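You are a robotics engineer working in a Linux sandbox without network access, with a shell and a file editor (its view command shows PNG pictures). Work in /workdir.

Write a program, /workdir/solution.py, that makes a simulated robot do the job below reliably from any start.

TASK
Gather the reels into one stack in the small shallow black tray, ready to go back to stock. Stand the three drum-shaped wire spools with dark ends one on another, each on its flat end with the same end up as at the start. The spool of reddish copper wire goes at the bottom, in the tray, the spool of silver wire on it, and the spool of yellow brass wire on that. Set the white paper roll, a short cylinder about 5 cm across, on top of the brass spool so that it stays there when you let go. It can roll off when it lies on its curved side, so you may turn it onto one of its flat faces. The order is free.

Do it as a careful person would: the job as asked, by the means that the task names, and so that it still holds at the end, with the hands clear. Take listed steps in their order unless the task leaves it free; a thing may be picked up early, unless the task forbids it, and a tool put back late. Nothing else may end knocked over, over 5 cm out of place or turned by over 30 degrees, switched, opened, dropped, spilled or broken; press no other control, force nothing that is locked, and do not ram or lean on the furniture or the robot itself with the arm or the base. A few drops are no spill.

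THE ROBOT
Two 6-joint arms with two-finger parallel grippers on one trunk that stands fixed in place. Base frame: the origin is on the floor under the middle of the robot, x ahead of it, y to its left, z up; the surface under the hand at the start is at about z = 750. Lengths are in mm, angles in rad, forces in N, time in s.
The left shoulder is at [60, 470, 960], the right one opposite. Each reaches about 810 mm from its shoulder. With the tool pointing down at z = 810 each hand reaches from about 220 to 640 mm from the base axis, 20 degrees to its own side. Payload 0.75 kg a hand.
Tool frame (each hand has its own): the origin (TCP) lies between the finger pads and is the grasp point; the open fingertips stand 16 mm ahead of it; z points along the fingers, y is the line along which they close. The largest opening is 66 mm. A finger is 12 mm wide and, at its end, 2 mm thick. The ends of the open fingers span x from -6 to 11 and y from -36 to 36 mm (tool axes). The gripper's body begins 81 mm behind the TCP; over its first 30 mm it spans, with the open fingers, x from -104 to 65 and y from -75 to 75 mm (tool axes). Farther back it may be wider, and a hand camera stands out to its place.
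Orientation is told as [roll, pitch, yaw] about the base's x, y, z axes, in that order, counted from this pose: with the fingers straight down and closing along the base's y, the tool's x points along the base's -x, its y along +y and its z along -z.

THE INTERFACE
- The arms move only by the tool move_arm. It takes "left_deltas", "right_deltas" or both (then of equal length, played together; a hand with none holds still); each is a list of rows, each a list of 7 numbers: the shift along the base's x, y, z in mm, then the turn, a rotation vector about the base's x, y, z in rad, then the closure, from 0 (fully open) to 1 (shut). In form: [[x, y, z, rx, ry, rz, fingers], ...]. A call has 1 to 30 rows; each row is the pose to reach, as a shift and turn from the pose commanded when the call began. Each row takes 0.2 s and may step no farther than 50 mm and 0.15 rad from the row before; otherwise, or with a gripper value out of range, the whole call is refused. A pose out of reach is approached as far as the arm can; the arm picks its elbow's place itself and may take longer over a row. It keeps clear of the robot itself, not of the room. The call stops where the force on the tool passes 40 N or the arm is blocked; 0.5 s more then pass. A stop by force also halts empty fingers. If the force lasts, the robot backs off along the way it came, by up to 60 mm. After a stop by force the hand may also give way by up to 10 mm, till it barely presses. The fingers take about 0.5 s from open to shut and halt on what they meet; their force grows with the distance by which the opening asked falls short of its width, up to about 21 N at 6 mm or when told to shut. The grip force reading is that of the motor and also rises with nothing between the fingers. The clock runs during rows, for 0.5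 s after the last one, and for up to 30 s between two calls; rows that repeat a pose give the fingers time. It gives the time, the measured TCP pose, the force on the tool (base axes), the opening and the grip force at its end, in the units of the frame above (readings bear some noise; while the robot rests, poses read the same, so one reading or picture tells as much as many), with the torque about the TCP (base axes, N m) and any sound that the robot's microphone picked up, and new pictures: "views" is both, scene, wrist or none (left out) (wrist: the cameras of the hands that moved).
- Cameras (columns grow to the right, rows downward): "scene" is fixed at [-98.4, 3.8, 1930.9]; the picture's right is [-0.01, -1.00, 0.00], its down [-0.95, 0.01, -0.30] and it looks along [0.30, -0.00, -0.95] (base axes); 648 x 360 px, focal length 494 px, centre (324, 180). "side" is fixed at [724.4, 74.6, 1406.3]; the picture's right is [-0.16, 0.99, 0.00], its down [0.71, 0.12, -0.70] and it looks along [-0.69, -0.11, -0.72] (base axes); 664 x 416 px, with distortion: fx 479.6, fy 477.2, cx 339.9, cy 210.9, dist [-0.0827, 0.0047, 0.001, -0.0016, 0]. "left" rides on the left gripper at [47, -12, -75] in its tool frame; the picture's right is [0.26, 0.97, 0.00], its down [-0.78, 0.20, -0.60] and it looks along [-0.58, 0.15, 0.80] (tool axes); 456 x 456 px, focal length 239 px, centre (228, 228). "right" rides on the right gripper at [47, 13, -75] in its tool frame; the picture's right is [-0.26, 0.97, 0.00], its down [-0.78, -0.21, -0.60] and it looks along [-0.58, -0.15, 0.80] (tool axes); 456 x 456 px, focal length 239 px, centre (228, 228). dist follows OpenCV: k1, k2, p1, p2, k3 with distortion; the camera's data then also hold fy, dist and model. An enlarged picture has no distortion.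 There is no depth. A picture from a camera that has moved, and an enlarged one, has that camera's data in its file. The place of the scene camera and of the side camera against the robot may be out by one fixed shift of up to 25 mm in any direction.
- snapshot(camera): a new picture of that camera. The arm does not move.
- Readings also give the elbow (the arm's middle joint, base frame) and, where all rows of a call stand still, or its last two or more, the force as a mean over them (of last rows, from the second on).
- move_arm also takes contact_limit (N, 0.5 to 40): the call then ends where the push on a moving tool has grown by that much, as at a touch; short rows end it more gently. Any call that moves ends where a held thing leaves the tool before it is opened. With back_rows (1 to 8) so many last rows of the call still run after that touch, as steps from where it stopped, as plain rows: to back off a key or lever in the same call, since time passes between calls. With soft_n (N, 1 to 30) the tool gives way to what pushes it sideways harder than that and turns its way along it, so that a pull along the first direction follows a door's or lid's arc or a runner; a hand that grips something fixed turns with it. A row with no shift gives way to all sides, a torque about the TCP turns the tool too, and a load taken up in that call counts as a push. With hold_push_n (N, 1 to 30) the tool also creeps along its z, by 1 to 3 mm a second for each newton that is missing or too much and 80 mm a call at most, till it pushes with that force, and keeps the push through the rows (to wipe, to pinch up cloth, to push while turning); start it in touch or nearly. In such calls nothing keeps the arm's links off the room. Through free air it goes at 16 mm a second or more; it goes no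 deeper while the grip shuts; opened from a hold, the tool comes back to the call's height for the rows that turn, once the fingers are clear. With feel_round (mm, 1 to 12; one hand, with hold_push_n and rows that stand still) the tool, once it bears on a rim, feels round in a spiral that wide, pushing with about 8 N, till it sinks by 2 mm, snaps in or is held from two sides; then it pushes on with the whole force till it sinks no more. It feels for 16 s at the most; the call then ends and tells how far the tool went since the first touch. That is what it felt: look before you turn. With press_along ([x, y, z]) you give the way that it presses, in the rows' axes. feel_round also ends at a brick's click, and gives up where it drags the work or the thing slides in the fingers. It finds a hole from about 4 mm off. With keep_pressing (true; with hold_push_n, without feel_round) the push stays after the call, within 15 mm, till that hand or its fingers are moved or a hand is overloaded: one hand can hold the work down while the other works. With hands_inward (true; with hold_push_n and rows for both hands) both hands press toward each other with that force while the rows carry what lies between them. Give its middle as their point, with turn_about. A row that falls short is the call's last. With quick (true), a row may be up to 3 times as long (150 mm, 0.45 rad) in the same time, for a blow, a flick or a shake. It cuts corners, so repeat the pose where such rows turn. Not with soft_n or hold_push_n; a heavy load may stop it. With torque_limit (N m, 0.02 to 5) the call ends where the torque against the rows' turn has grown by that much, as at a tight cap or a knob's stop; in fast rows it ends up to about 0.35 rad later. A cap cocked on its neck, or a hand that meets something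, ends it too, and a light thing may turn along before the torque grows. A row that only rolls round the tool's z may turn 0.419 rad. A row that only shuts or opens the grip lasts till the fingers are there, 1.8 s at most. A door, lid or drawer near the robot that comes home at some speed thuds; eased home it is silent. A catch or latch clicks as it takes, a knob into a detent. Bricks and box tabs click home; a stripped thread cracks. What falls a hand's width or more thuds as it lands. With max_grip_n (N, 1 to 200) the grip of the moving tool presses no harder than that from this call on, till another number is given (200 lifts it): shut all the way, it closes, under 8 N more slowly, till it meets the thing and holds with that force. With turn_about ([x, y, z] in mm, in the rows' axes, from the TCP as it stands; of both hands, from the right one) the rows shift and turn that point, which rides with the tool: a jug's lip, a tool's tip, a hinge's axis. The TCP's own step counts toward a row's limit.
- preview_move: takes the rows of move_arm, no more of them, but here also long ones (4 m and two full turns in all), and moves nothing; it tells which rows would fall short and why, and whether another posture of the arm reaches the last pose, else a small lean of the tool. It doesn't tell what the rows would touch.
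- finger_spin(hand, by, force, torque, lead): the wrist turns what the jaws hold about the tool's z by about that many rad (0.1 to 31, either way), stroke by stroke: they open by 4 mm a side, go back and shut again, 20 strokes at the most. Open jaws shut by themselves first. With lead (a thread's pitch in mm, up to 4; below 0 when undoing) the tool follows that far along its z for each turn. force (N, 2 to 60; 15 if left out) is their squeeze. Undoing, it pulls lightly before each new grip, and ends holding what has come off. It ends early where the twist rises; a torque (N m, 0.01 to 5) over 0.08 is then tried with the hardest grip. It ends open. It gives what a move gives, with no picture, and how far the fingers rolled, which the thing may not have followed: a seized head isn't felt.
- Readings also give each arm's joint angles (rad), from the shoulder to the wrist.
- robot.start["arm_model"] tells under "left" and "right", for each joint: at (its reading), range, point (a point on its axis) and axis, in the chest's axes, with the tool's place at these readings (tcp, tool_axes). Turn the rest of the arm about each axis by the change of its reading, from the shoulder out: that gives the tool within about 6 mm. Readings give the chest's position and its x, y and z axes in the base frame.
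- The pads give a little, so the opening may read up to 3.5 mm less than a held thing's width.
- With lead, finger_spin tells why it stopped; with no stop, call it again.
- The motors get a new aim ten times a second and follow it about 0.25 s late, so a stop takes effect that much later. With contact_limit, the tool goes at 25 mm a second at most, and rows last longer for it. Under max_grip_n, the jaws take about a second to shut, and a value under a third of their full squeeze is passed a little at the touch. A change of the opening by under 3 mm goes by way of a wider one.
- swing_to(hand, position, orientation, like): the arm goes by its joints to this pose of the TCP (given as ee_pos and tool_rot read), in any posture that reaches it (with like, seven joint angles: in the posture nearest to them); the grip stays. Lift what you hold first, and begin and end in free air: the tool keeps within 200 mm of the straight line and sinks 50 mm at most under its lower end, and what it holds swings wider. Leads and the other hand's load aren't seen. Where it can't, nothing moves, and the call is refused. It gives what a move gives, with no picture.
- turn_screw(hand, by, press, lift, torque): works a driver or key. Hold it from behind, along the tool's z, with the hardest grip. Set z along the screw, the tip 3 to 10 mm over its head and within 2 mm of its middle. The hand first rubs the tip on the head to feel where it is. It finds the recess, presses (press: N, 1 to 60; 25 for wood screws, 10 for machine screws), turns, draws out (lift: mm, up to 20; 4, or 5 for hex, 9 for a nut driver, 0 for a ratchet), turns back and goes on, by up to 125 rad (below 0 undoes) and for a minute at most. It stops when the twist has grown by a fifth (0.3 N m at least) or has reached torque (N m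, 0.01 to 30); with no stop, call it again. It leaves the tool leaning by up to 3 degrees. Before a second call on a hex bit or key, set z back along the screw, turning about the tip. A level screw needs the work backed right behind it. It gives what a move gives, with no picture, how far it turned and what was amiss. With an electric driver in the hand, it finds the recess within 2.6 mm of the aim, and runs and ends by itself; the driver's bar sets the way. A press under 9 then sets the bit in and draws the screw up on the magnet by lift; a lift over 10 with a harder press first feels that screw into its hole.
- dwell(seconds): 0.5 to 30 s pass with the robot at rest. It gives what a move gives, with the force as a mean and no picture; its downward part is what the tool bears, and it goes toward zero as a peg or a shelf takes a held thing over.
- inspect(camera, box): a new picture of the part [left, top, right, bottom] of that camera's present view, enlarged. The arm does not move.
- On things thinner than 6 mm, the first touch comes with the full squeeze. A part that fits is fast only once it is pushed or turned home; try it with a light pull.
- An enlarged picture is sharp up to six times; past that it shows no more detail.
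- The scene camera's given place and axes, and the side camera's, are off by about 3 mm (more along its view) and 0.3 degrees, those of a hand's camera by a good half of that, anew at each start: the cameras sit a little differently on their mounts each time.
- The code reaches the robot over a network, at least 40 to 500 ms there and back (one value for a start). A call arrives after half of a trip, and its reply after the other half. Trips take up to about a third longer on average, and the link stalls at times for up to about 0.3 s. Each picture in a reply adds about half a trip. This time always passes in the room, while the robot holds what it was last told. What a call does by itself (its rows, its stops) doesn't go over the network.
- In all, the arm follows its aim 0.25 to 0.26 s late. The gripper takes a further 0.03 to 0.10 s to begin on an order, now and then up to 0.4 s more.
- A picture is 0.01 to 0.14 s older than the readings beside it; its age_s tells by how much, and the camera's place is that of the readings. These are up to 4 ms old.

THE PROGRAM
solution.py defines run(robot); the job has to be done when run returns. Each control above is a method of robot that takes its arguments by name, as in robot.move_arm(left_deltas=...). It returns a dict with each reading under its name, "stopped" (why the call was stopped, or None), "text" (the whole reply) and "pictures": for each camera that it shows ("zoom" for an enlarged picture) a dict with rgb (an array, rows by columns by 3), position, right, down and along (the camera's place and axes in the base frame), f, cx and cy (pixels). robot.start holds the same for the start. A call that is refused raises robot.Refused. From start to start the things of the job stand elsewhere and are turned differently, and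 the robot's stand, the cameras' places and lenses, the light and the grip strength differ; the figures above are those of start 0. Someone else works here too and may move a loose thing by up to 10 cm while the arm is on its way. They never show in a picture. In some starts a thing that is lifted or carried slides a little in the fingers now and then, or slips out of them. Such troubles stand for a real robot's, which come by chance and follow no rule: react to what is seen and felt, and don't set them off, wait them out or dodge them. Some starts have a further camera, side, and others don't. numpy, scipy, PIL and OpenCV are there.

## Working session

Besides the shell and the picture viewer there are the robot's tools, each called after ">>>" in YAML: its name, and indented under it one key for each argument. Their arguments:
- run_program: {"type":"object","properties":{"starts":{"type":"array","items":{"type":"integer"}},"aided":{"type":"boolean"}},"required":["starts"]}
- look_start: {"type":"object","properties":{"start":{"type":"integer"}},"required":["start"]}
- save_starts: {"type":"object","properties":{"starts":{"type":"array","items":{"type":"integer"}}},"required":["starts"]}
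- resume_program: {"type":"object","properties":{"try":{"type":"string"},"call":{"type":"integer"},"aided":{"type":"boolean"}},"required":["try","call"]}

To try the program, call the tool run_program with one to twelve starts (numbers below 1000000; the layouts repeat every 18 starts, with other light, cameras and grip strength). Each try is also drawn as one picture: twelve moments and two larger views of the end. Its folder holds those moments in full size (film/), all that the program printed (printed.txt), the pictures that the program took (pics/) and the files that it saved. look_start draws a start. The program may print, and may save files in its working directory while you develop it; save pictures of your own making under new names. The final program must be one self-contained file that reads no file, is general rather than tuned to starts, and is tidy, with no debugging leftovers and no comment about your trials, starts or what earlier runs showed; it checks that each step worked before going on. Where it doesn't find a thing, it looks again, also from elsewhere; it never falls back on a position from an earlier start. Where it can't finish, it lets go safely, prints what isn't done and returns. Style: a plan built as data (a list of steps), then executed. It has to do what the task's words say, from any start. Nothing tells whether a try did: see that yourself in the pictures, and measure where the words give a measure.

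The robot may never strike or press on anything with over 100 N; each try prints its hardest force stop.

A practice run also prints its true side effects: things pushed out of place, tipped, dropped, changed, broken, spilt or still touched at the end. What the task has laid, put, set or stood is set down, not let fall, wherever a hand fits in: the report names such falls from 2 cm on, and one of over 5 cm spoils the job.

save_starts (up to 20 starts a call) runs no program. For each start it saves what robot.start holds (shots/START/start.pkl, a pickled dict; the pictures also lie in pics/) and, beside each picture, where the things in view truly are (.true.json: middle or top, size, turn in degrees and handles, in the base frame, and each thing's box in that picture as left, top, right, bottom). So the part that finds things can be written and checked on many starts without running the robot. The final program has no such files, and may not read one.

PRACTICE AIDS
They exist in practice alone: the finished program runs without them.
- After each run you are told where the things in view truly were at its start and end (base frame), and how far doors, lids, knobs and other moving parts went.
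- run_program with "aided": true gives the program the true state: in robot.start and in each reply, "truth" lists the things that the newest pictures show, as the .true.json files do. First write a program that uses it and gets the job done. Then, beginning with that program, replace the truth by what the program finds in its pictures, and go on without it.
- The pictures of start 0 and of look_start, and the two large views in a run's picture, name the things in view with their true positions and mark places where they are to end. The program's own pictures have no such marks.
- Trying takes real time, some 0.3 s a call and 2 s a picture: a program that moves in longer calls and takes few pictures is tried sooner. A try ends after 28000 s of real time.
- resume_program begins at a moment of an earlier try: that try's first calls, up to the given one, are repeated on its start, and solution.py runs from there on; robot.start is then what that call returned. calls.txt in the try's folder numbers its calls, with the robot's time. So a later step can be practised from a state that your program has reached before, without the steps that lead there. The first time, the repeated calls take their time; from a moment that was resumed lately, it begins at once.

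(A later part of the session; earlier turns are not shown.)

```bash
cd /workdir; cat src/30_arm.py; cat src/50_plan.py
```

```text
# -------------------------------------------------------------------- arms

LEVER = np.array([1, 1, 1, 200, 200, 200.0])    # weighs turns against shifts
FINE_LEVER = np.array([1, 1, 1, 60, 60, 60.0])
WRIST = 200.0                                   # from the wrist's centre to the TCP
PLATE_FRONT, PLATE_TOP = 182.0, 828.0           # the plate that the arms stand on
FRICTION = np.array([2.0, 19.0, 5.2, 1.5, 2.5, 2.0]) / 1000     # how far each sliding joint trails its aim,
SCATTER = np.array([2.0, 4.0, 4.0, 3.5, 4.0, 4.0]) / 1000       # how unevenly it comes to rest,
SAG = np.array([0.0, 5.0, 2.0, 1.0, 0.0, 0.0]) * 1e-5           # and how far it sags for each mm of its lever
SIDEWAYS, DOWNWARD = np.array([1, 0, 0, 1, 1, 1]), np.array([1, 1, 0, 1, 1, 1])     # the joints for fine moves


def damped_solve(jacobian, step, damping, lever=LEVER):
    weighted = jacobian.T * lever ** 2
    return np.linalg.solve(weighted @ jacobian + damping ** 2 * np.eye(6), weighted @ step)


def error_effect(jacobian):
    """How an arm's errors, six joint offsets and a shift, move its tool."""
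    return np.c_[jacobian, np.eye(6, 3)]


class Chain:
    """The kinematics of one arm, in the base frame."""

    def __init__(self, start, side):
        model = start["arm_model"][side]
        chest = Pose(start["chest position"], np.array(start["chest axes"]).T)
        self.used = [i for i, axis in enumerate(model["axis"]) if np.linalg.norm(axis) > 0.5]
        self.at = np.array(model["at"])[self.used]
        self.limits = np.array(model["range"])[self.used]
        self.points = chest.apply(np.array(model["point"])[self.used])
        self.axes = unit(np.array(model["axis"])[self.used] @ chest.R.T)
        self.tool = chest * Pose(model["tcp"], Rotation.from_matrix(np.array(model["tool_axes"]).T).as_matrix())
        self.shoulder = self.points[1]

    def forward(self, q):
        """The tool's pose and the Jacobian."""
        link, axes, points = Pose(), [], []
        for axis, point, spin in zip(self.axes, self.points, turn(self.axes * (q - self.at)[:, None])):
            axes.append(link.R @ axis)
            points.append(link.apply(point))
            link = link * Pose(point - spin @ point, spin)
        tool = link * self.tool
        return tool, np.c_[np.cross(axes, tool.p - np.array(points)), axes].T

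    def inverse(self, goal, q, rounds=30):
        """Joint angles near q for the goal, and how far they miss it."""
        for _ in range(rounds):
            tool, jacobian = self.forward(q)
            step = tool.step_to(goal)
            miss = np.linalg.norm(step * LEVER)
            if miss < 0.02:
                break
            change = damped_solve(jacobian, step, 2.0 + 0.3 * miss)
            q = q + change * min(1.0, 0.4 / np.abs(change).max())
        return q, miss

    def reach(self, pose):
        """From the shoulder to the wrist."""
        return pose.p - WRIST * pose.R[:, 2] - self.shoulder

    def bearing(self, point):
        return yaw_of(point - self.shoulder)

    def twist(self, pose):
        """How far the tool's heading is turned from the way that the arm points."""
        return wrap(yaw_of(pose.R[:, 1]) - math.pi / 2 - self.bearing(pose.p))

    def posture(self, pose):
        """Joint angles for the pose with the wrist bent down, and how far they miss it."""
        q = self.at.copy()
        q[0] += self.axes[0, 2] * wrap(yaw_of(self.reach(pose)) - self.bearing(self.points[4]))
        q[1:] = 0.4, 1.3, 0.0, 1.3, self.twist(pose) * np.sign(self.axes[5] @ -self.tool.R[:, 2])
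        q, miss = self.inverse(pose, q)
        if q[4] < 0:
            q[3:] = q[3] + math.pi, -q[4], q[5] + math.pi
        return wrap(q), miss


class Lag:
    """A Kalman filter of how far the tool rests from its aim.

    The unknowns are the shift and turn of the command that the aim was counted from, then each joint's sag and friction.
    """
    DRIFT = np.diag(np.r_[0.3 / LEVER, np.array([0, 2, 2, 4, 4, 0]) * 1e-6, np.zeros(6)]) ** 2

    def __init__(self):
        self.values = np.r_[np.zeros(6), SAG, FRICTION]
        self.covariance = np.diag(np.r_[30 / LEVER, 0.2 * SAG, 0.12 * FRICTION] ** 2)

    @staticmethod
    def terms(tool, jacobian, way):
        command = np.eye(6)
        command[3:, 3:] = tool.R
        return np.c_[command, jacobian * jacobian[2], jacobian * way]

    def aim(self, tool, jacobian, way):
        return tool.nudged(self.terms(tool, jacobian, way) @ self.values)

    def learn(self, tool, jacobian, aim, way):
        """way tells how each joint slid last; one that didn't slide may rest anywhere within its friction."""
        to_joints = damped_solve(jacobian, np.eye(6), 10.0)
        terms = to_joints @ self.terms(tool, jacobian, way)
        miss = to_joints @ tool.step_to(aim) - terms @ self.values
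        noise = np.diag((SCATTER + 2 * FRICTION * (way == 0)) ** 2)
        self.covariance += self.DRIFT
        gain = self.covariance @ terms.T @ np.linalg.inv(terms @ self.covariance @ terms.T + noise)
        self.values += gain @ miss
        self.covariance -= gain @ terms @ self.covariance

    def restart(self):
        """The robot has taken the measured pose for its command."""
        self.values[:6] = self.covariance[:6] = self.covariance[:, :6] = 0.0


class Arm:
    """Moves one hand, leading each joint by the friction and the weight that hold it back."""

    def __init__(self, robot, side):
        self.robot, self.side = robot, side
        self.chain, self.lag = Chain(robot.start, side), Lag()
        self.errors = np.zeros(9)
        self.closure, self.parked = 0.0, False
        self.held, self.grip = None, Pose()     # what it holds, and where in the tool frame
        self.take(robot.start)
        self.aim, self.q_seen = self.read, self.q
        self.lag.learn(self.read, self.jacobian, self.aim, np.zeros(6))
        self.picture = robot.start["pictures"][side]
        self.mount = self.given_mount = self.read.inverse() * camera_of(self.picture)
        self.mount_support = 0.0

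    def take(self, reply):
        side = self.side
        axes = Rotation.from_euler("xyz", reply[side + "_tool_rot"]).as_matrix() @ FINGERS_DOWN
        self.q = np.array(reply[side + "_joint angles"])[self.chain.used]
        self.gap = reply[side + "_finger_gap"]
        self.take_pose(Pose(reply[side + "_ee_pos"], axes))

    def take_pose(self, read):
        self.read = read
        self.q = self.chain.inverse(read, self.q, 3)[0]
        self.jacobian = self.chain.forward(self.q)[1]

    @property
    def pose(self):
        """The best estimate of where the tool truly is."""
        return self.read.nudged(error_effect(self.jacobian) @ self.errors)

    def rows(self, aims):
        return {self.side + "_deltas": [[*map(float, self.aim.step_to(aim)), self.closure] for aim in aims]}

    def send(self, aims, **options):
        reply = self.robot.move_arm(**self.rows(aims), **options)
        self.take(reply)
        self.aim = aims[-1]
        if reply["stopped"]:
            self.aim = self.read
            self.lag.restart()
        return reply["stopped"]

    def reaches(self, poses):
        return "fall short" not in self.robot.preview_move(**self.rows(poses))["text"]

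    def set_fingers(self, closure):
        self.closure = closure
        return self.send([self.aim] * 4)

    def move(self, *goals, pace=30.0):
        """Go straight through the goals, pace mm a row, and tell why it stopped, if it did."""
        path, q, jacobian = [self.q], self.q, self.jacobian
        for start, goal in zip((self.pose,) + goals, goals):
            step = start.step_to(goal)
            count = max(1, math.ceil(np.linalg.norm(step[:3]) / pace), math.ceil(np.linalg.norm(step[3:]) / 0.1))
            for k in range(1, count + 1):
                for _ in range(2):
                    reading = start.nudged(step * k / count).nudged(-error_effect(jacobian) @ self.errors)
                    q = self.chain.inverse(reading, q, 4)[0]
                    jacobian = self.chain.forward(q)[1]
                path.append(q)
        return self.follow(np.array(path), free=True)

    def creep(self, goal, joints):
        """A short move by only some of the joints; the others stay stuck, and so add nothing to the scatter."""
        for _ in range(2):
            q = self.q
            for _ in range(3):
                read, jacobian = self.chain.forward(q)
                step = read.nudged(error_effect(jacobian) @ self.errors).step_to(goal)
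                q = q + damped_solve(jacobian * joints, step, 2.0, FINE_LEVER)
            joints = np.abs(q - self.q) > 0.002
        count = 1 + math.ceil(np.linalg.norm(goal.p - self.pose.p) / 6)
        return self.follow(np.linspace(self.q, np.where(joints, q, self.q), count + 1), free=False)

    def follow(self, path, free):
        """Lead the joints along a path. free says that nothing is in the way, so that the lag can be learnt."""
        path = np.vstack([path[:1]] + [np.linspace(a, b, 2 + int(np.abs(b - a).max() / 0.17))[1:]
                                       for a, b in zip(path, path[1:])])
        ways = np.clip(np.diff(path, axis=0) / 0.0004, -1, 1)
        aims = [self.lag.aim(*self.chain.forward(q), way) for q, way in zip(path[1:], ways)]
        aims = spaced([self.aim] + aims + aims[-1:] * 2)
        for part in np.array_split(np.arange(len(aims)), math.ceil(len(aims) / 30)):
            stopped = self.send([aims[k] for k in part])
            if stopped:
                return stopped
        if free:
            last_run = np.cumprod(ways[::-1] == np.sign(ways[-1]), axis=0) * np.diff(path, axis=0)[::-1]
            self.lag.learn(self.read, self.jacobian, self.aim, ways[-1] * (np.abs(last_run.sum(0)) > 2 * SCATTER))
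        return None

    def masked(self, picture):
        view = View(picture, self.pose * self.mount)
        for finger in Fingertips(self.gap).bodies():
            view.cover(self.pose.apply(finger), 0.014)
        return view

    def view(self, points=None):
        """A new picture from the hand's camera, enlarged round the points, with the fingers masked out."""
        picture = take_picture(self.robot, self.side, View(self.picture, self.pose * self.mount), points)
        self.take_pose(camera_of(picture) * self.given_mount.inverse())
        return self.masked(picture)

    def calibrate(self):
        """Find the camera's true place on the hand from where it sees the fingertips, unless that is settled."""
        if self.mount_support > 0.85:
            return
        view = View(take_picture(self.robot, self.side), self.given_mount)
        starts = [Pose([x, y, 0]) for x in (-3, 0, 3) for y in (-2, 0, 2)]
        fit = fit_shape(view, Fingertips(self.gap), starts, spread(2.5, 0.003, 0.003), Pose())
        if fit.support > max(self.mount_support, 0.5):
            self.mount, self.mount_support = fit.pose.inverse() * self.given_mount, fit.support


class SceneCamera:
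    def __init__(self, robot):
        self.robot, self.whole = robot, View(robot.start["pictures"]["scene"])

    def view(self, points=None):
        """A new picture, enlarged round the points, with the robot's base plate masked out."""
        view = View(take_picture(self.robot, "scene", self.whole, points))
        view.cover(np.array([(x, y, PLATE_TOP) for x in (0, PLATE_FRONT) for y in (-560, 560)]), 0.0)
        return view


def take_picture(robot, camera, whole=None, points=None):
    if points is None:
        return robot.snapshot(camera=camera)["pictures"][camera]
    return robot.inspect(camera=camera, box=whole.box(points))["pictures"]["zoom"]


def spaced(aims):
    """The aims after the first, with more put in where a step would be too long for one row."""
    rows = []
    for before, after in zip(aims, aims[1:]):
        step = before.step_to(after)
        count = math.ceil(max(np.linalg.norm(step[:3]) / 48, np.linalg.norm(step[3:]) / 0.14, 1))
        rows += [before.nudged(step * k / count) for k in range(1, count + 1)]
    return rows


# ---------------------------------------------------------------- planning

PAD = np.array([4.0, 0.0, 0.0])     # the middle of the finger pads, in the tool frame
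OPEN_HAND = hand_points(66.0)
TWISTS = np.linspace(-1.8, 1.8, 13)


def strain(arm, pose):
    """How awkward a pose is for an arm: 0 if it is easy, infinite if it is out of reach."""
    stretch = np.linalg.norm(arm.chain.reach(pose))
    if stretch > 578:
        return math.inf
    q, miss = arm.chain.posture(pose)
    spare = min((q - arm.chain.limits[:, 0]).min(), (arm.chain.limits[:, 1] - q).min())
    if miss > 1 or spare < 0.2 or q[4] < 0.25:
        return math.inf
    return (3 * ramp(stretch, 520, 578) + 2 * ramp(q[4], 0.7, 0.25) + ramp(spare, 0.6, 0.2)
            + 0.05 * arm.chain.twist(pose) ** 2)


def crowding(bench, points, without=()):
    """How near the points come to other things: 0 if they have room, infinite if they would touch."""
    room = clearance(points, bench.posts(without))
    if room < 2 or points[:, 2].min() < TABLE_Z + 2:
        return math.inf
    beside, above = gaps(points, bench.clutter())
    overhang = (np.clip((8 - beside) / 25, 0, 1) * np.minimum(above - 8, 0) ** 2).max()
    return 3 * ramp(room, 25, 3) + overhang / 26 ** 2


def best_first(options):
    """The possible ones of options, rows that begin with a cost, without that cost."""
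    return [option[1:] for option in sorted(options, key=lambda option: option[0]) if option[0] < math.inf]


def vantages(bench, point, height, without=()):
    """Arms and poses that give a free, slanting view of the point, the best first."""
    options = []
    for arm, twist, tilt in itertools.product(bench.arms, TWISTS, (0.0, 0.25)):
        yaw = arm.chain.bearing(point) + twist
        axes = tool_axes(yaw, tilt)
        pose = Pose(point + axes @ (130, 0, -height), axes)
        sight = np.linspace(point - 30 * heading(yaw) - 8 * UP, (pose * arm.mount).p, 20)
        cost = ramp(clearance(sight, bench.posts(without)), 25, 0) + 0.4 * arm.parked + tilt
        hand = pose.apply(OPEN_HAND)
        if clearance(hand, bench.clutter()) > 0:
            options.append((cost + strain(arm, pose) + crowding(bench, hand), arm, pose))
    return best_first(options)


def is_upright(pose):
    return abs(pose.R[2, 2]) > 0.7


def is_level(pose):
    return abs(pose.R[2, 2]) > math.cos(0.1)


@dataclass
class Grasp:
    """A way to take a thing across its diameter and to stand it on its end."""
    arm: Arm
    yaw: float          # for a thing that lies or leans, counted from its axis
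    tilt: float
    tip: float          # by how much the tilt changes on the way
    end_yaw: float = 0.0

    def pose(self, thing):
        """The tool's pose as the fingers close."""
        yaw = self.yaw + (0.0 if is_level(thing.pose) else yaw_of(thing.pose.R[:, 2]))
        axes, half = tool_axes(yaw, self.tilt), thing.shape.height / 2
        offset = 4 * np.sign(self.tip) * heading(yaw) if self.tip else max(23 - half, half - 10) * UP
        return Pose(thing.pose.p + offset - axes @ PAD, axes)

    def end_pose(self, grip, thing, base):
        """The tool's pose at which the thing, held at grip, stands on the base."""
        axes = tool_axes(self.end_yaw, self.tilt + self.tip)
        axis = axes @ grip.R[:, 2]
        axes = turn_onto(axis * np.sign(axis[2]), UP) @ axes
        return Pose(base.seat + thing.shape.height / 2 * UP - axes @ grip.p, axes)


def setting_cost(bench, grasp, grip, thing, base):
    """How awkward it is to stand the thing, held at grip, on the base."""
    pose = grasp.end_pose(grip, thing, base)
    cost = crowding(bench, pose.apply(OPEN_HAND), [thing] + base.pile()[:-1]) + strain(grasp.arm, pose)
    if cost < math.inf and grasp.tip > 0:
        cost += strain(grasp.arm, Pose(pose.p, tool_axes(grasp.end_yaw, 0.65))) / 3
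    return cost


def straight_wrist_cost(arm, start, end, tilt):
    """The cost of spinning the hand past the way that the arm points, somewhere from start to end."""
    poses = [Pose(point + 30 * UP, tool_axes(arm.chain.bearing(point), tilt)) for point in np.linspace(start, end, 3)]
    return 2 * ramp(min(arm.chain.posture(pose)[0][4] for pose in poses), 0.6, 0.3)


def grasps(bench, thing, base):
    """The ways to take the thing to the base, the best first."""
    if is_upright(thing.pose):
        leans = [(tilt, 0.0, 2 * (tilt - 0.2) ** 2) for tilt in np.linspace(-0.3, 0.6, 7)]
    else:
        leans = [(tilt, math.pi / 2, 3 * (tilt + 0.35) ** 2) for tilt in np.linspace(-0.75, 0.0, 7)]
        leans += [(tilt, -math.pi / 2, 2.0) for tilt in (0.3, 0.45, 0.6)]
    options = []
    for arm, (tilt, tip, lean_cost) in itertools.product(bench.arms, leans):
        end_twists = wrap(TWISTS + math.pi * (tip < 0))
        end_yaws = arm.chain.bearing(base.seat) + end_twists
        grip = Grasp(arm, 0.0, tilt, tip).pose(thing).inverse() * thing.pose
        end_costs = [setting_cost(bench, Grasp(arm, 0.0, tilt, tip, yaw), grip, thing, base) for yaw in end_yaws]
        passing = straight_wrist_cost(arm, thing.pose.p, base.seat, tilt)
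        for yaw in arm.chain.bearing(thing.pose.p) + TWISTS if is_level(thing.pose) else (0.0, math.pi):
            pose = Grasp(arm, yaw, tilt, tip).pose(thing)
            twist = arm.chain.twist(pose)
            costs = end_costs + 0.12 * np.abs(end_twists - twist) + passing * (end_twists * twist < 0.01)
            cost = lean_cost + costs.min() + 0.6 * math.sin(twist) ** 2
            if cost < math.inf:
                cost += crowding(bench, pose.apply(OPEN_HAND), thing.pile()[:-1] or [thing]) + strain(arm, pose)
                cost += sum(np.linalg.norm(pose.step_to(tried) * FINE_LEVER) < 25 for tried in bench.tried)
                options.append((cost, Grasp(arm, yaw, tilt, tip, end_yaws[costs.argmin()])))
    return [way for way, in best_first(options)]


def free_spots(bench, thing):
    """Some free places amid those where things have stood, the handiest for both arms first."""
    area, posts, options = cv2.convexHull(np.float32(bench.places)), bench.posts(), []
    for x, y in itertools.product(range(200, 500, 15), range(-300, 301, 15)):
        spot = np.array([x, y, TABLE_Z])
        room = clearance(spot[None], posts) - thing.shape.radius
        if room > 20 and cv2.pointPolygonTest(area, (x, y), True) > -5:
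            options.append((ramp(room, 60, 20) + (math.hypot(x - 280, y) / 100) ** 2, spot))
    spots = []
    for spot, in best_first(options):
        if all(np.linalg.norm(spot - other) > 40 for other in spots):
            spots.append(spot)
    return [Thing("bench", Shape(), Pose(spot)) for spot in spots[:6]]


def put_downs(bench, arm):
    """Tool poses that rest the load on the bench: where it was taken if that is easy, else at free places."""
    thing, options = arm.held, []
    last = thing.last.p * (1, 1, 0) + TABLE_Z * UP
    for place in [last] + [spot.seat for spot in free_spots(bench, thing)]:
        standing, lying = thing.shape.rests(place)
        axis = thing.last.R[:, 2]
        level = axis * (0, 0, 1) if is_upright(thing.last) else axis * (1, 1, 0)
        rest = Pose((standing if is_upright(thing.last) else lying)[0].p, turn_onto(axis, unit(level)) @ thing.last.R)
        ways = []
        for spin in np.linspace(-1.5, 1.5, 7):
            pose = rest.nudged(np.r_[0, 0, 0, spin * UP]) * arm.grip.inverse()
            room = clearance(rest.apply(thing.shape.hull()), bench.posts())
            cost = strain(arm, pose) + crowding(bench, pose.apply(OPEN_HAND)) + 3 * ramp(room, 15, 0) + abs(spin) / 2
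            ways.append((cost + np.linalg.norm(place - last) / 200, pose))
        options.append(min(ways, key=lambda way: way[0]))
    return [pose for pose, in best_first(options)] + [thing.last * arm.grip.inverse()]


def load_points(arm):
    return (arm.pose * arm.grip).apply(arm.held.shape.hull())


def body_points(arm):
    """The hand and its load, in the tool frame."""
    load = arm.grip.apply(arm.held.shape.hull()) if arm.held else np.zeros((0, 3))
    return np.vstack([hand_points(arm.gap), load])


def outlooks(bench, arm, base, goal):
    """Poses near the goal from which the camera sees the base past the hand's load, the best first."""
    view = arm.masked(arm.picture)
    view.cover(load_points(arm), 0.02)
    side, options = goal.R[:, 1], []
    for ahead, aside, above in itertools.product((-60, -30, 0, 30), (-75, -45, 0, 45, 75), (30, 55)):
        pose = goal.shifted(ahead * np.cross(side, UP) + aside * side + above * UP)
        view.camera = pose * arm.mount
        whole = base.shape.edges(base.pose.inverse().apply(view.camera.p))[2].sum()
        hidden = 1 - view.outline(base.shape, base.pose)[3].sum() / whole
        cost = 4 * hidden + 0.006 * np.linalg.norm(pose.p - goal.p) + crowding(bench, pose.apply(body_points(arm)))
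        options.append((cost + strain(arm, pose), pose))
    return [pose for pose, in best_first(options)]


def drawn_in(chain, pose, limit):
    """The pose, shifted level toward the shoulder if the wrist would be farther from it than limit."""
    reach = chain.reach(pose)
    out = np.linalg.norm(reach[:2])
    return pose.shifted(min(0.0, math.sqrt(limit ** 2 - reach[2] ** 2) - out) * heading(yaw_of(reach)))


def route(bench, arm, goal, floor):
    """Poses from the hand to the goal, level at the height floor and rising over what is in the way."""
    start, chain, body = arm.pose, arm.chain, body_points(arm)
    posts, clutter = bench.posts(), bench.clutter()
    limit = max(545.0, *(np.linalg.norm(chain.reach(pose)) for pose in (start, goal)))

    def swing(point):
        return wrap(chain.bearing(point) - chain.bearing(start.p))

    def is_clear(pose):
        points = pose.apply(body)
        return clearance(points, posts) > 22 and clearance(points, clutter) > 0 and points[:, 2].min() > TABLE_Z + 15

    spin = chain.twist(goal) - chain.twist(start)
    lean = turn_vector(turn(-(spin + swing(goal.p)) * UP) @ goal.R @ start.R.T)
    turning = abs(spin) + np.linalg.norm(lean)
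    count = math.ceil(max(np.linalg.norm((goal.p - start.p)[:2]) / 25, turning / 0.09, 1))
    # The hand spins while its fingers are at their steepest, which keeps the wrist from going straight.
    rising, share = goal.R[2, 2] > start.R[2, 2], (abs(spin) + 0.01) / (turning + 0.02)
    poses = []
    for t in np.linspace(0, 1, count + 1):
        early = t if rising else 1 - t
        parts = np.clip([early / share, (early - share) / (1 - share)], 0, 1)
        spun, leant = parts if rising else 1 - parts
        point = np.r_[(start.p + t * (goal.p - start.p))[:2], floor]
        pose = Pose(point, turn((swing(point) + spun * spin) * UP) @ turn(leant * lean) @ start.R)
        while pose.p[2] < 1000 and not is_clear(drawn_in(chain, pose, limit)):
            pose = pose.shifted(5 * UP)
        poses.append(pose)
    needs = np.array([pose.p[2] for pose in poses])
    needs[[0, -1]] = np.maximum(needs[[0, -1]], [start.p[2], goal.p[2]])
    apart = np.abs(np.subtract.outer(np.arange(count + 1), np.arange(count + 1)))
    heights = (needs - 20.0 * np.maximum(apart - 1, 0)).max(1)
    return [drawn_in(chain, Pose([*pose.p[:2], z], pose.R), limit) for pose, z in zip(poses, heights)] + [goal]
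```

```bash
cd /workdir; cat dev/hook.py dev/drop.py dev/log.sh dev/an57.py; ls runs
```

```text
# ---- development hooks
import pickle as _pk, time as _tm, traceback as _tb
_out = open('out.txt', 'w', buffering=1); _ims = []; _st = dict(t=0, truth={}, n=0); _dump = []
_NM = {'copper spool': 'copper wire spool', 'silver spool': 'silver wire spool', 'brass spool': 'brass wire spool', 'roll': 'tag roll', 'tray': 'black tray'}
def _log(*a): print('%5.0f' % _st['t'], *a, file=_out)
def _r(v, n=1): return '[' + ' '.join('%.*f' % (n, x) for x in v) + ']'
def _draw(view, shape, fit, others, label):
    im = np.ascontiguousarray((np.clip(view.rgb / 255, 0, 1) ** .7 * 255).astype(np.uint8))
    im[view.mask == 0] = im[view.mask == 0] * .75 + np.array([0, 0, 50])
    for u in view.outline(shape, fit.pose, others)[1]:
        cv2.circle(im, tuple(int(x) for x in u.round()), 1, (255, 0, 0) if fit.support > GOOD_FIT else (255, 0, 255), -1)
    cv2.putText(im, label, (3, 20), 0, .7, (0, 160, 0), 2, cv2.LINE_AA)
    cv2.imwrite('v%03d.jpg' % len(_ims), im[..., ::-1], [1, 80]); _ims.append(label)
_fit = fit_shape
def fit_shape(view, shape, starts, prior, expected=None, others=(), hops=8):
    f = _fit(view, shape, starts, prior, expected, others, hops)
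    if hops:
        who = _tb.extract_stack(limit=2)[0].name; e = f.expected.step_to(f.pose)
        _log('    v%03d %-12s %-6s sup %.2f seen %.2f d %s %s sd %s' % (len(_ims), who, type(shape).__name__[:6], f.support, f.seen, _r(e[:3]), _r(np.degrees(e[3:])), _r(np.sqrt(np.diag(np.linalg.inv(prior)))[:3] / 2)))
        if _DUMP: _pk.dump((cv2.imencode('.png', view.rgb.astype(np.uint8))[1], view.mask, view.focal, view.centre, (view.camera.p, view.camera.R), type(shape).__name__, [(s.p, s.R) for s in starts], prior, expected and (expected.p, expected.R), [(type(s).__name__, p.p, p.R) for s, p in others], (f.pose.p, f.pose.R), f.support), open('f%03d.pkl' % len(_ims), 'wb'))
        _draw(view, shape, f, others, '%d %s %.2f' % (len(_ims), who[:9], f.support))
    return f
_DUMP = True
def _wrap(cls, name, show=None):
    f = getattr(cls, name)
    def g(self, *a, **k):
        d = ' '.join(getattr(x, 'name', None) or getattr(x, 'side', None) or (isinstance(x, Grasp) and '%s yaw %.2f tilt %.2f tip %.1f' % (x.arm.side, x.yaw, x.tilt, x.tip)) or (isinstance(x, np.ndarray) and _r(x, 0)) or '' for x in a)
        if not show: _log(name, d)
        r = f(self, *a, **k)
        if show: _log('  ', name, show(self, r, *a))
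        return r
    setattr(cls, name, g)
for _n in ('take', 'set_on', 'check_pile', 'examine', 'free_hands', 'lose_load', 'hand_over', 'set_down'): _wrap(Job, _n)
def _res(self, r, arm, goal): e = goal.step_to(arm.pose); return '%s to %s off %s %.1fdeg gap %.1f' % (arm.side[0], _r(goal.p, 0), _r(e[:3]), np.degrees(np.linalg.norm(e[3:])), arm.gap)
_wrap(Job, 'travel', _res)
def _res2(self, r, goal, *a): e = goal.step_to(self.pose); return '%s off %s (tool y %.1f) %.1fdeg' % (self.side[0], _r(e[:3]), e[:3] @ self.pose.R[:, 1], np.degrees(np.linalg.norm(e[3:])))
_wrap(Arm, 'creep', _res2)
_mv = Job.move
def _mv2(self, arm, *g, **k):
    _mv(self, arm, *g, **k)
    if k.get('pace') == 8: _log('   approach', _res2(arm, None, g[-1]))
Job.move = _mv2
_wrap(Job, 'lower', lambda s, r, arm, h, b: 'z off %.1f gap %.1f F %s' % (r, arm.gap, _st.get(arm.side + '_force')))
_wrap(Arm, 'set_fingers', lambda s, r, c: 'gap %.1f grip %s at %s' % (s.gap, _st.get(s.side + '_grip_force'), _r(s.pose.p)))
_wrap(Job, 'measure_grip', lambda s, r, arm, v: '%s axis %s' % (_r(arm.grip.p), _r(arm.grip.R[:, 2], 2)))
_moves = []
_send = Arm.send
def _send2(self, aims, **k):
    q0, sag = self.q.copy(), self.lag.values.copy()
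    r = _send(self, aims, **k)
    _moves.append(dict(t=_st['t'], side=self.side, q0=q0, q=self.q.copy(), sag=sag, aims=[(a.p, a.R) for a in aims], read=(self.read.p, self.read.R), held=self.held and self.held.name, stopped=r, force=_st.get(self.side + '_force')))
    return r
Arm.send = _send2
class _Robot:
    def __init__(s, r): s._r = r; s.start = r.start; s.Refused = r.Refused
    def __getattr__(s, n):
        f = getattr(s._r, n)
        def g(**k):
            r = f(**k)
            _st['t'] = r.get('time_s', _st['t']); _st.update({x: r[x] for x in r if x.endswith('force')})
            if r.get('stopped'): _log('STOPPED', r['stopped'])
            snd = [l for l in r.get('text', '').split('\n') if 'sound' in l.lower() or 'heard' in l.lower() or 'thud' in l.lower()]
            if snd: _log('SOUND', snd)
            if n == 'preview_move' and 'fall short' in r['text']: _log('PREVIEW', r['text'][:150])
            for x in r.get('truth') or []:
                if x['name'] in _NM.values() and 'centre' in x:
                    old = _st['truth'].get(x['name'])
                    if old is None or np.abs(np.array(old) - x['centre']).max() > 1: _log('TRUTH', x['name'], x['centre'], x.get('yaw'), x.get('tilt'))
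                    _st['truth'][x['name']] = x['centre']
            return r
        return g
for _s in PLAN: _s.action = getattr(Job, _s.action.__name__)
_run = run
_print = print
def print(*a, **k):
    if 'file' not in k: _log('PRINT', *a)
    _print(*a, **k)
def run(robot):
    t = _tm.time()
    try: _run(_Robot(robot))
    finally: _pk.dump((_moves, {k: v for k, v in robot.start.items() if k != 'pictures'}), open('moves.pkl', 'wb')); _log('real %.0f s' % (_tm.time() - t))

# ---- development only: lets the load go at chosen moments, to try the recovery
import random as _rnd
_set_on = Job.set_on; _travel = Job.travel; _d = dict(done=set(), n=0)
def _set_on2(self, grasp, base):
    _d['n'] = 0; _d['base'] = base
    try: return _set_on(self, grasp, base)
    finally: _d['base'] = None
def _travel2(self, arm, goal):
    if arm.held and _d.get('base') and arm.held.name not in _d['done']:
        rng = _rnd.Random(int(abs(self.tray.pose.p[0])) // 6 * 7 + len(arm.held.name) + _SEED); mode = rng.choice(_MODES)
        _d['n'] += 1
        if mode == 'route' or (mode == 'outlook' and _d['n'] == 2) or (mode == 'over' and _d['n'] == 2):
            _d['done'].add(arm.held.name)
            if mode == 'route':
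                r = route(self.bench, arm, goal, min(arm.pose.p[2], goal.p[2])); self.move(arm, *r[:max(1, int(len(r) * rng.uniform(.4, .95)))])
            if mode == 'over': _travel(self, arm, goal)
            _log('FORCED DROP', mode, arm.held.name, _r((arm.pose * arm.grip).p, 0))
            arm.set_fingers(0.0); arm.set_fingers(1.0); self.moved(arm, None)
    return _travel(self, arm, goal)
Job.set_on = _set_on2; Job.travel = _travel2
_SEED = 0; _MODES = ['route', 'outlook', 'outlook', 'over']
#!/bin/bash
# log.sh run t0 t1 [grep -v pattern]
awk -v a=$2 -v b=$3 '$1>=a && $1<=b' /workdir/runs/$1/out.txt | grep -v 'measure_grip \[' | grep -Ev "${4:-zzzz}" | sed 's/  */ /g; s/ wire spool//' | cut -c1-140
exec(open('/workdir/dev/an54.py').read().split("def occ")[0])
def hub(view,pose):
    eye=pose.inverse().apply(view.camera.p)
    z=SPOOL.top*np.sign(eye[2])
    greys=np.array([view.sample(view.grey,view.project(pose.apply(ring(r,z,36,0)[0]))) for r in np.linspace(HUB_R-2,HUB_R+2,9)])
    face=np.median(greys[-1])
    return abs(eye[2]-z)/np.linalg.norm(eye),np.percentile(np.ptp(greys,axis=0),75)/(face+10),face
for grp in (['010_*','011_*','012_start4[123]'],['012_start44']):
  R=[]
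  for d in sorted(sum((glob.glob('/workdir/runs/'+a) for a in grp),[])):
    drop=False
    for l in open(d+'/out.txt'):
        drop|='FORCED' in l
        m=re.match(r'\s*(\d+)\s+v(\d+) (fit_resting|measure) +Spool +sup (\S+) seen (\S+)',l)
        if not m or float(m[4])<.46 or float(m[5])<.9 or (len(grp)==1 and not drop): continue
        v,sh,prior,exp,res,sup=loadf(f'{d}/f{m[2]}.pkl')
        if np.linalg.norm(res.p-v.camera.p)>420 or abs(res.R[2,2])<.9 or res.p[0]>510: continue
        R.append(hub(v,res)+(int(d[-2:]),int(m[2]),sup))
  R=np.array(R); np.set_printoptions(precision=2); print(len(R),np.percentile(R[:,1],[0,1,5,50,95,100])); print(R[np.argsort(R[:,1]*(1 if len(grp)>1 else -1))[:6]])
002_start0
003_start1
003_start5
004_start2
005_start18
005_start19
005_start20
005_start21
005_start22
005_start23
005_start24
005_start25
005_start26
006_start18
007_start18
007_start19
008_start18
009_start19
009_start20
009_start21
009_start22
010_start22
010_start23
010_start24
010_start25
010_start26
010_start27
010_start28
010_start29
011_start23
011_start30
011_start31
011_start32
011_start33
011_start34
011_start35
011_start36
011_start37
011_start38
011_start39
011_start40
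012_start41
012_start42
012_start43
012_start44
```

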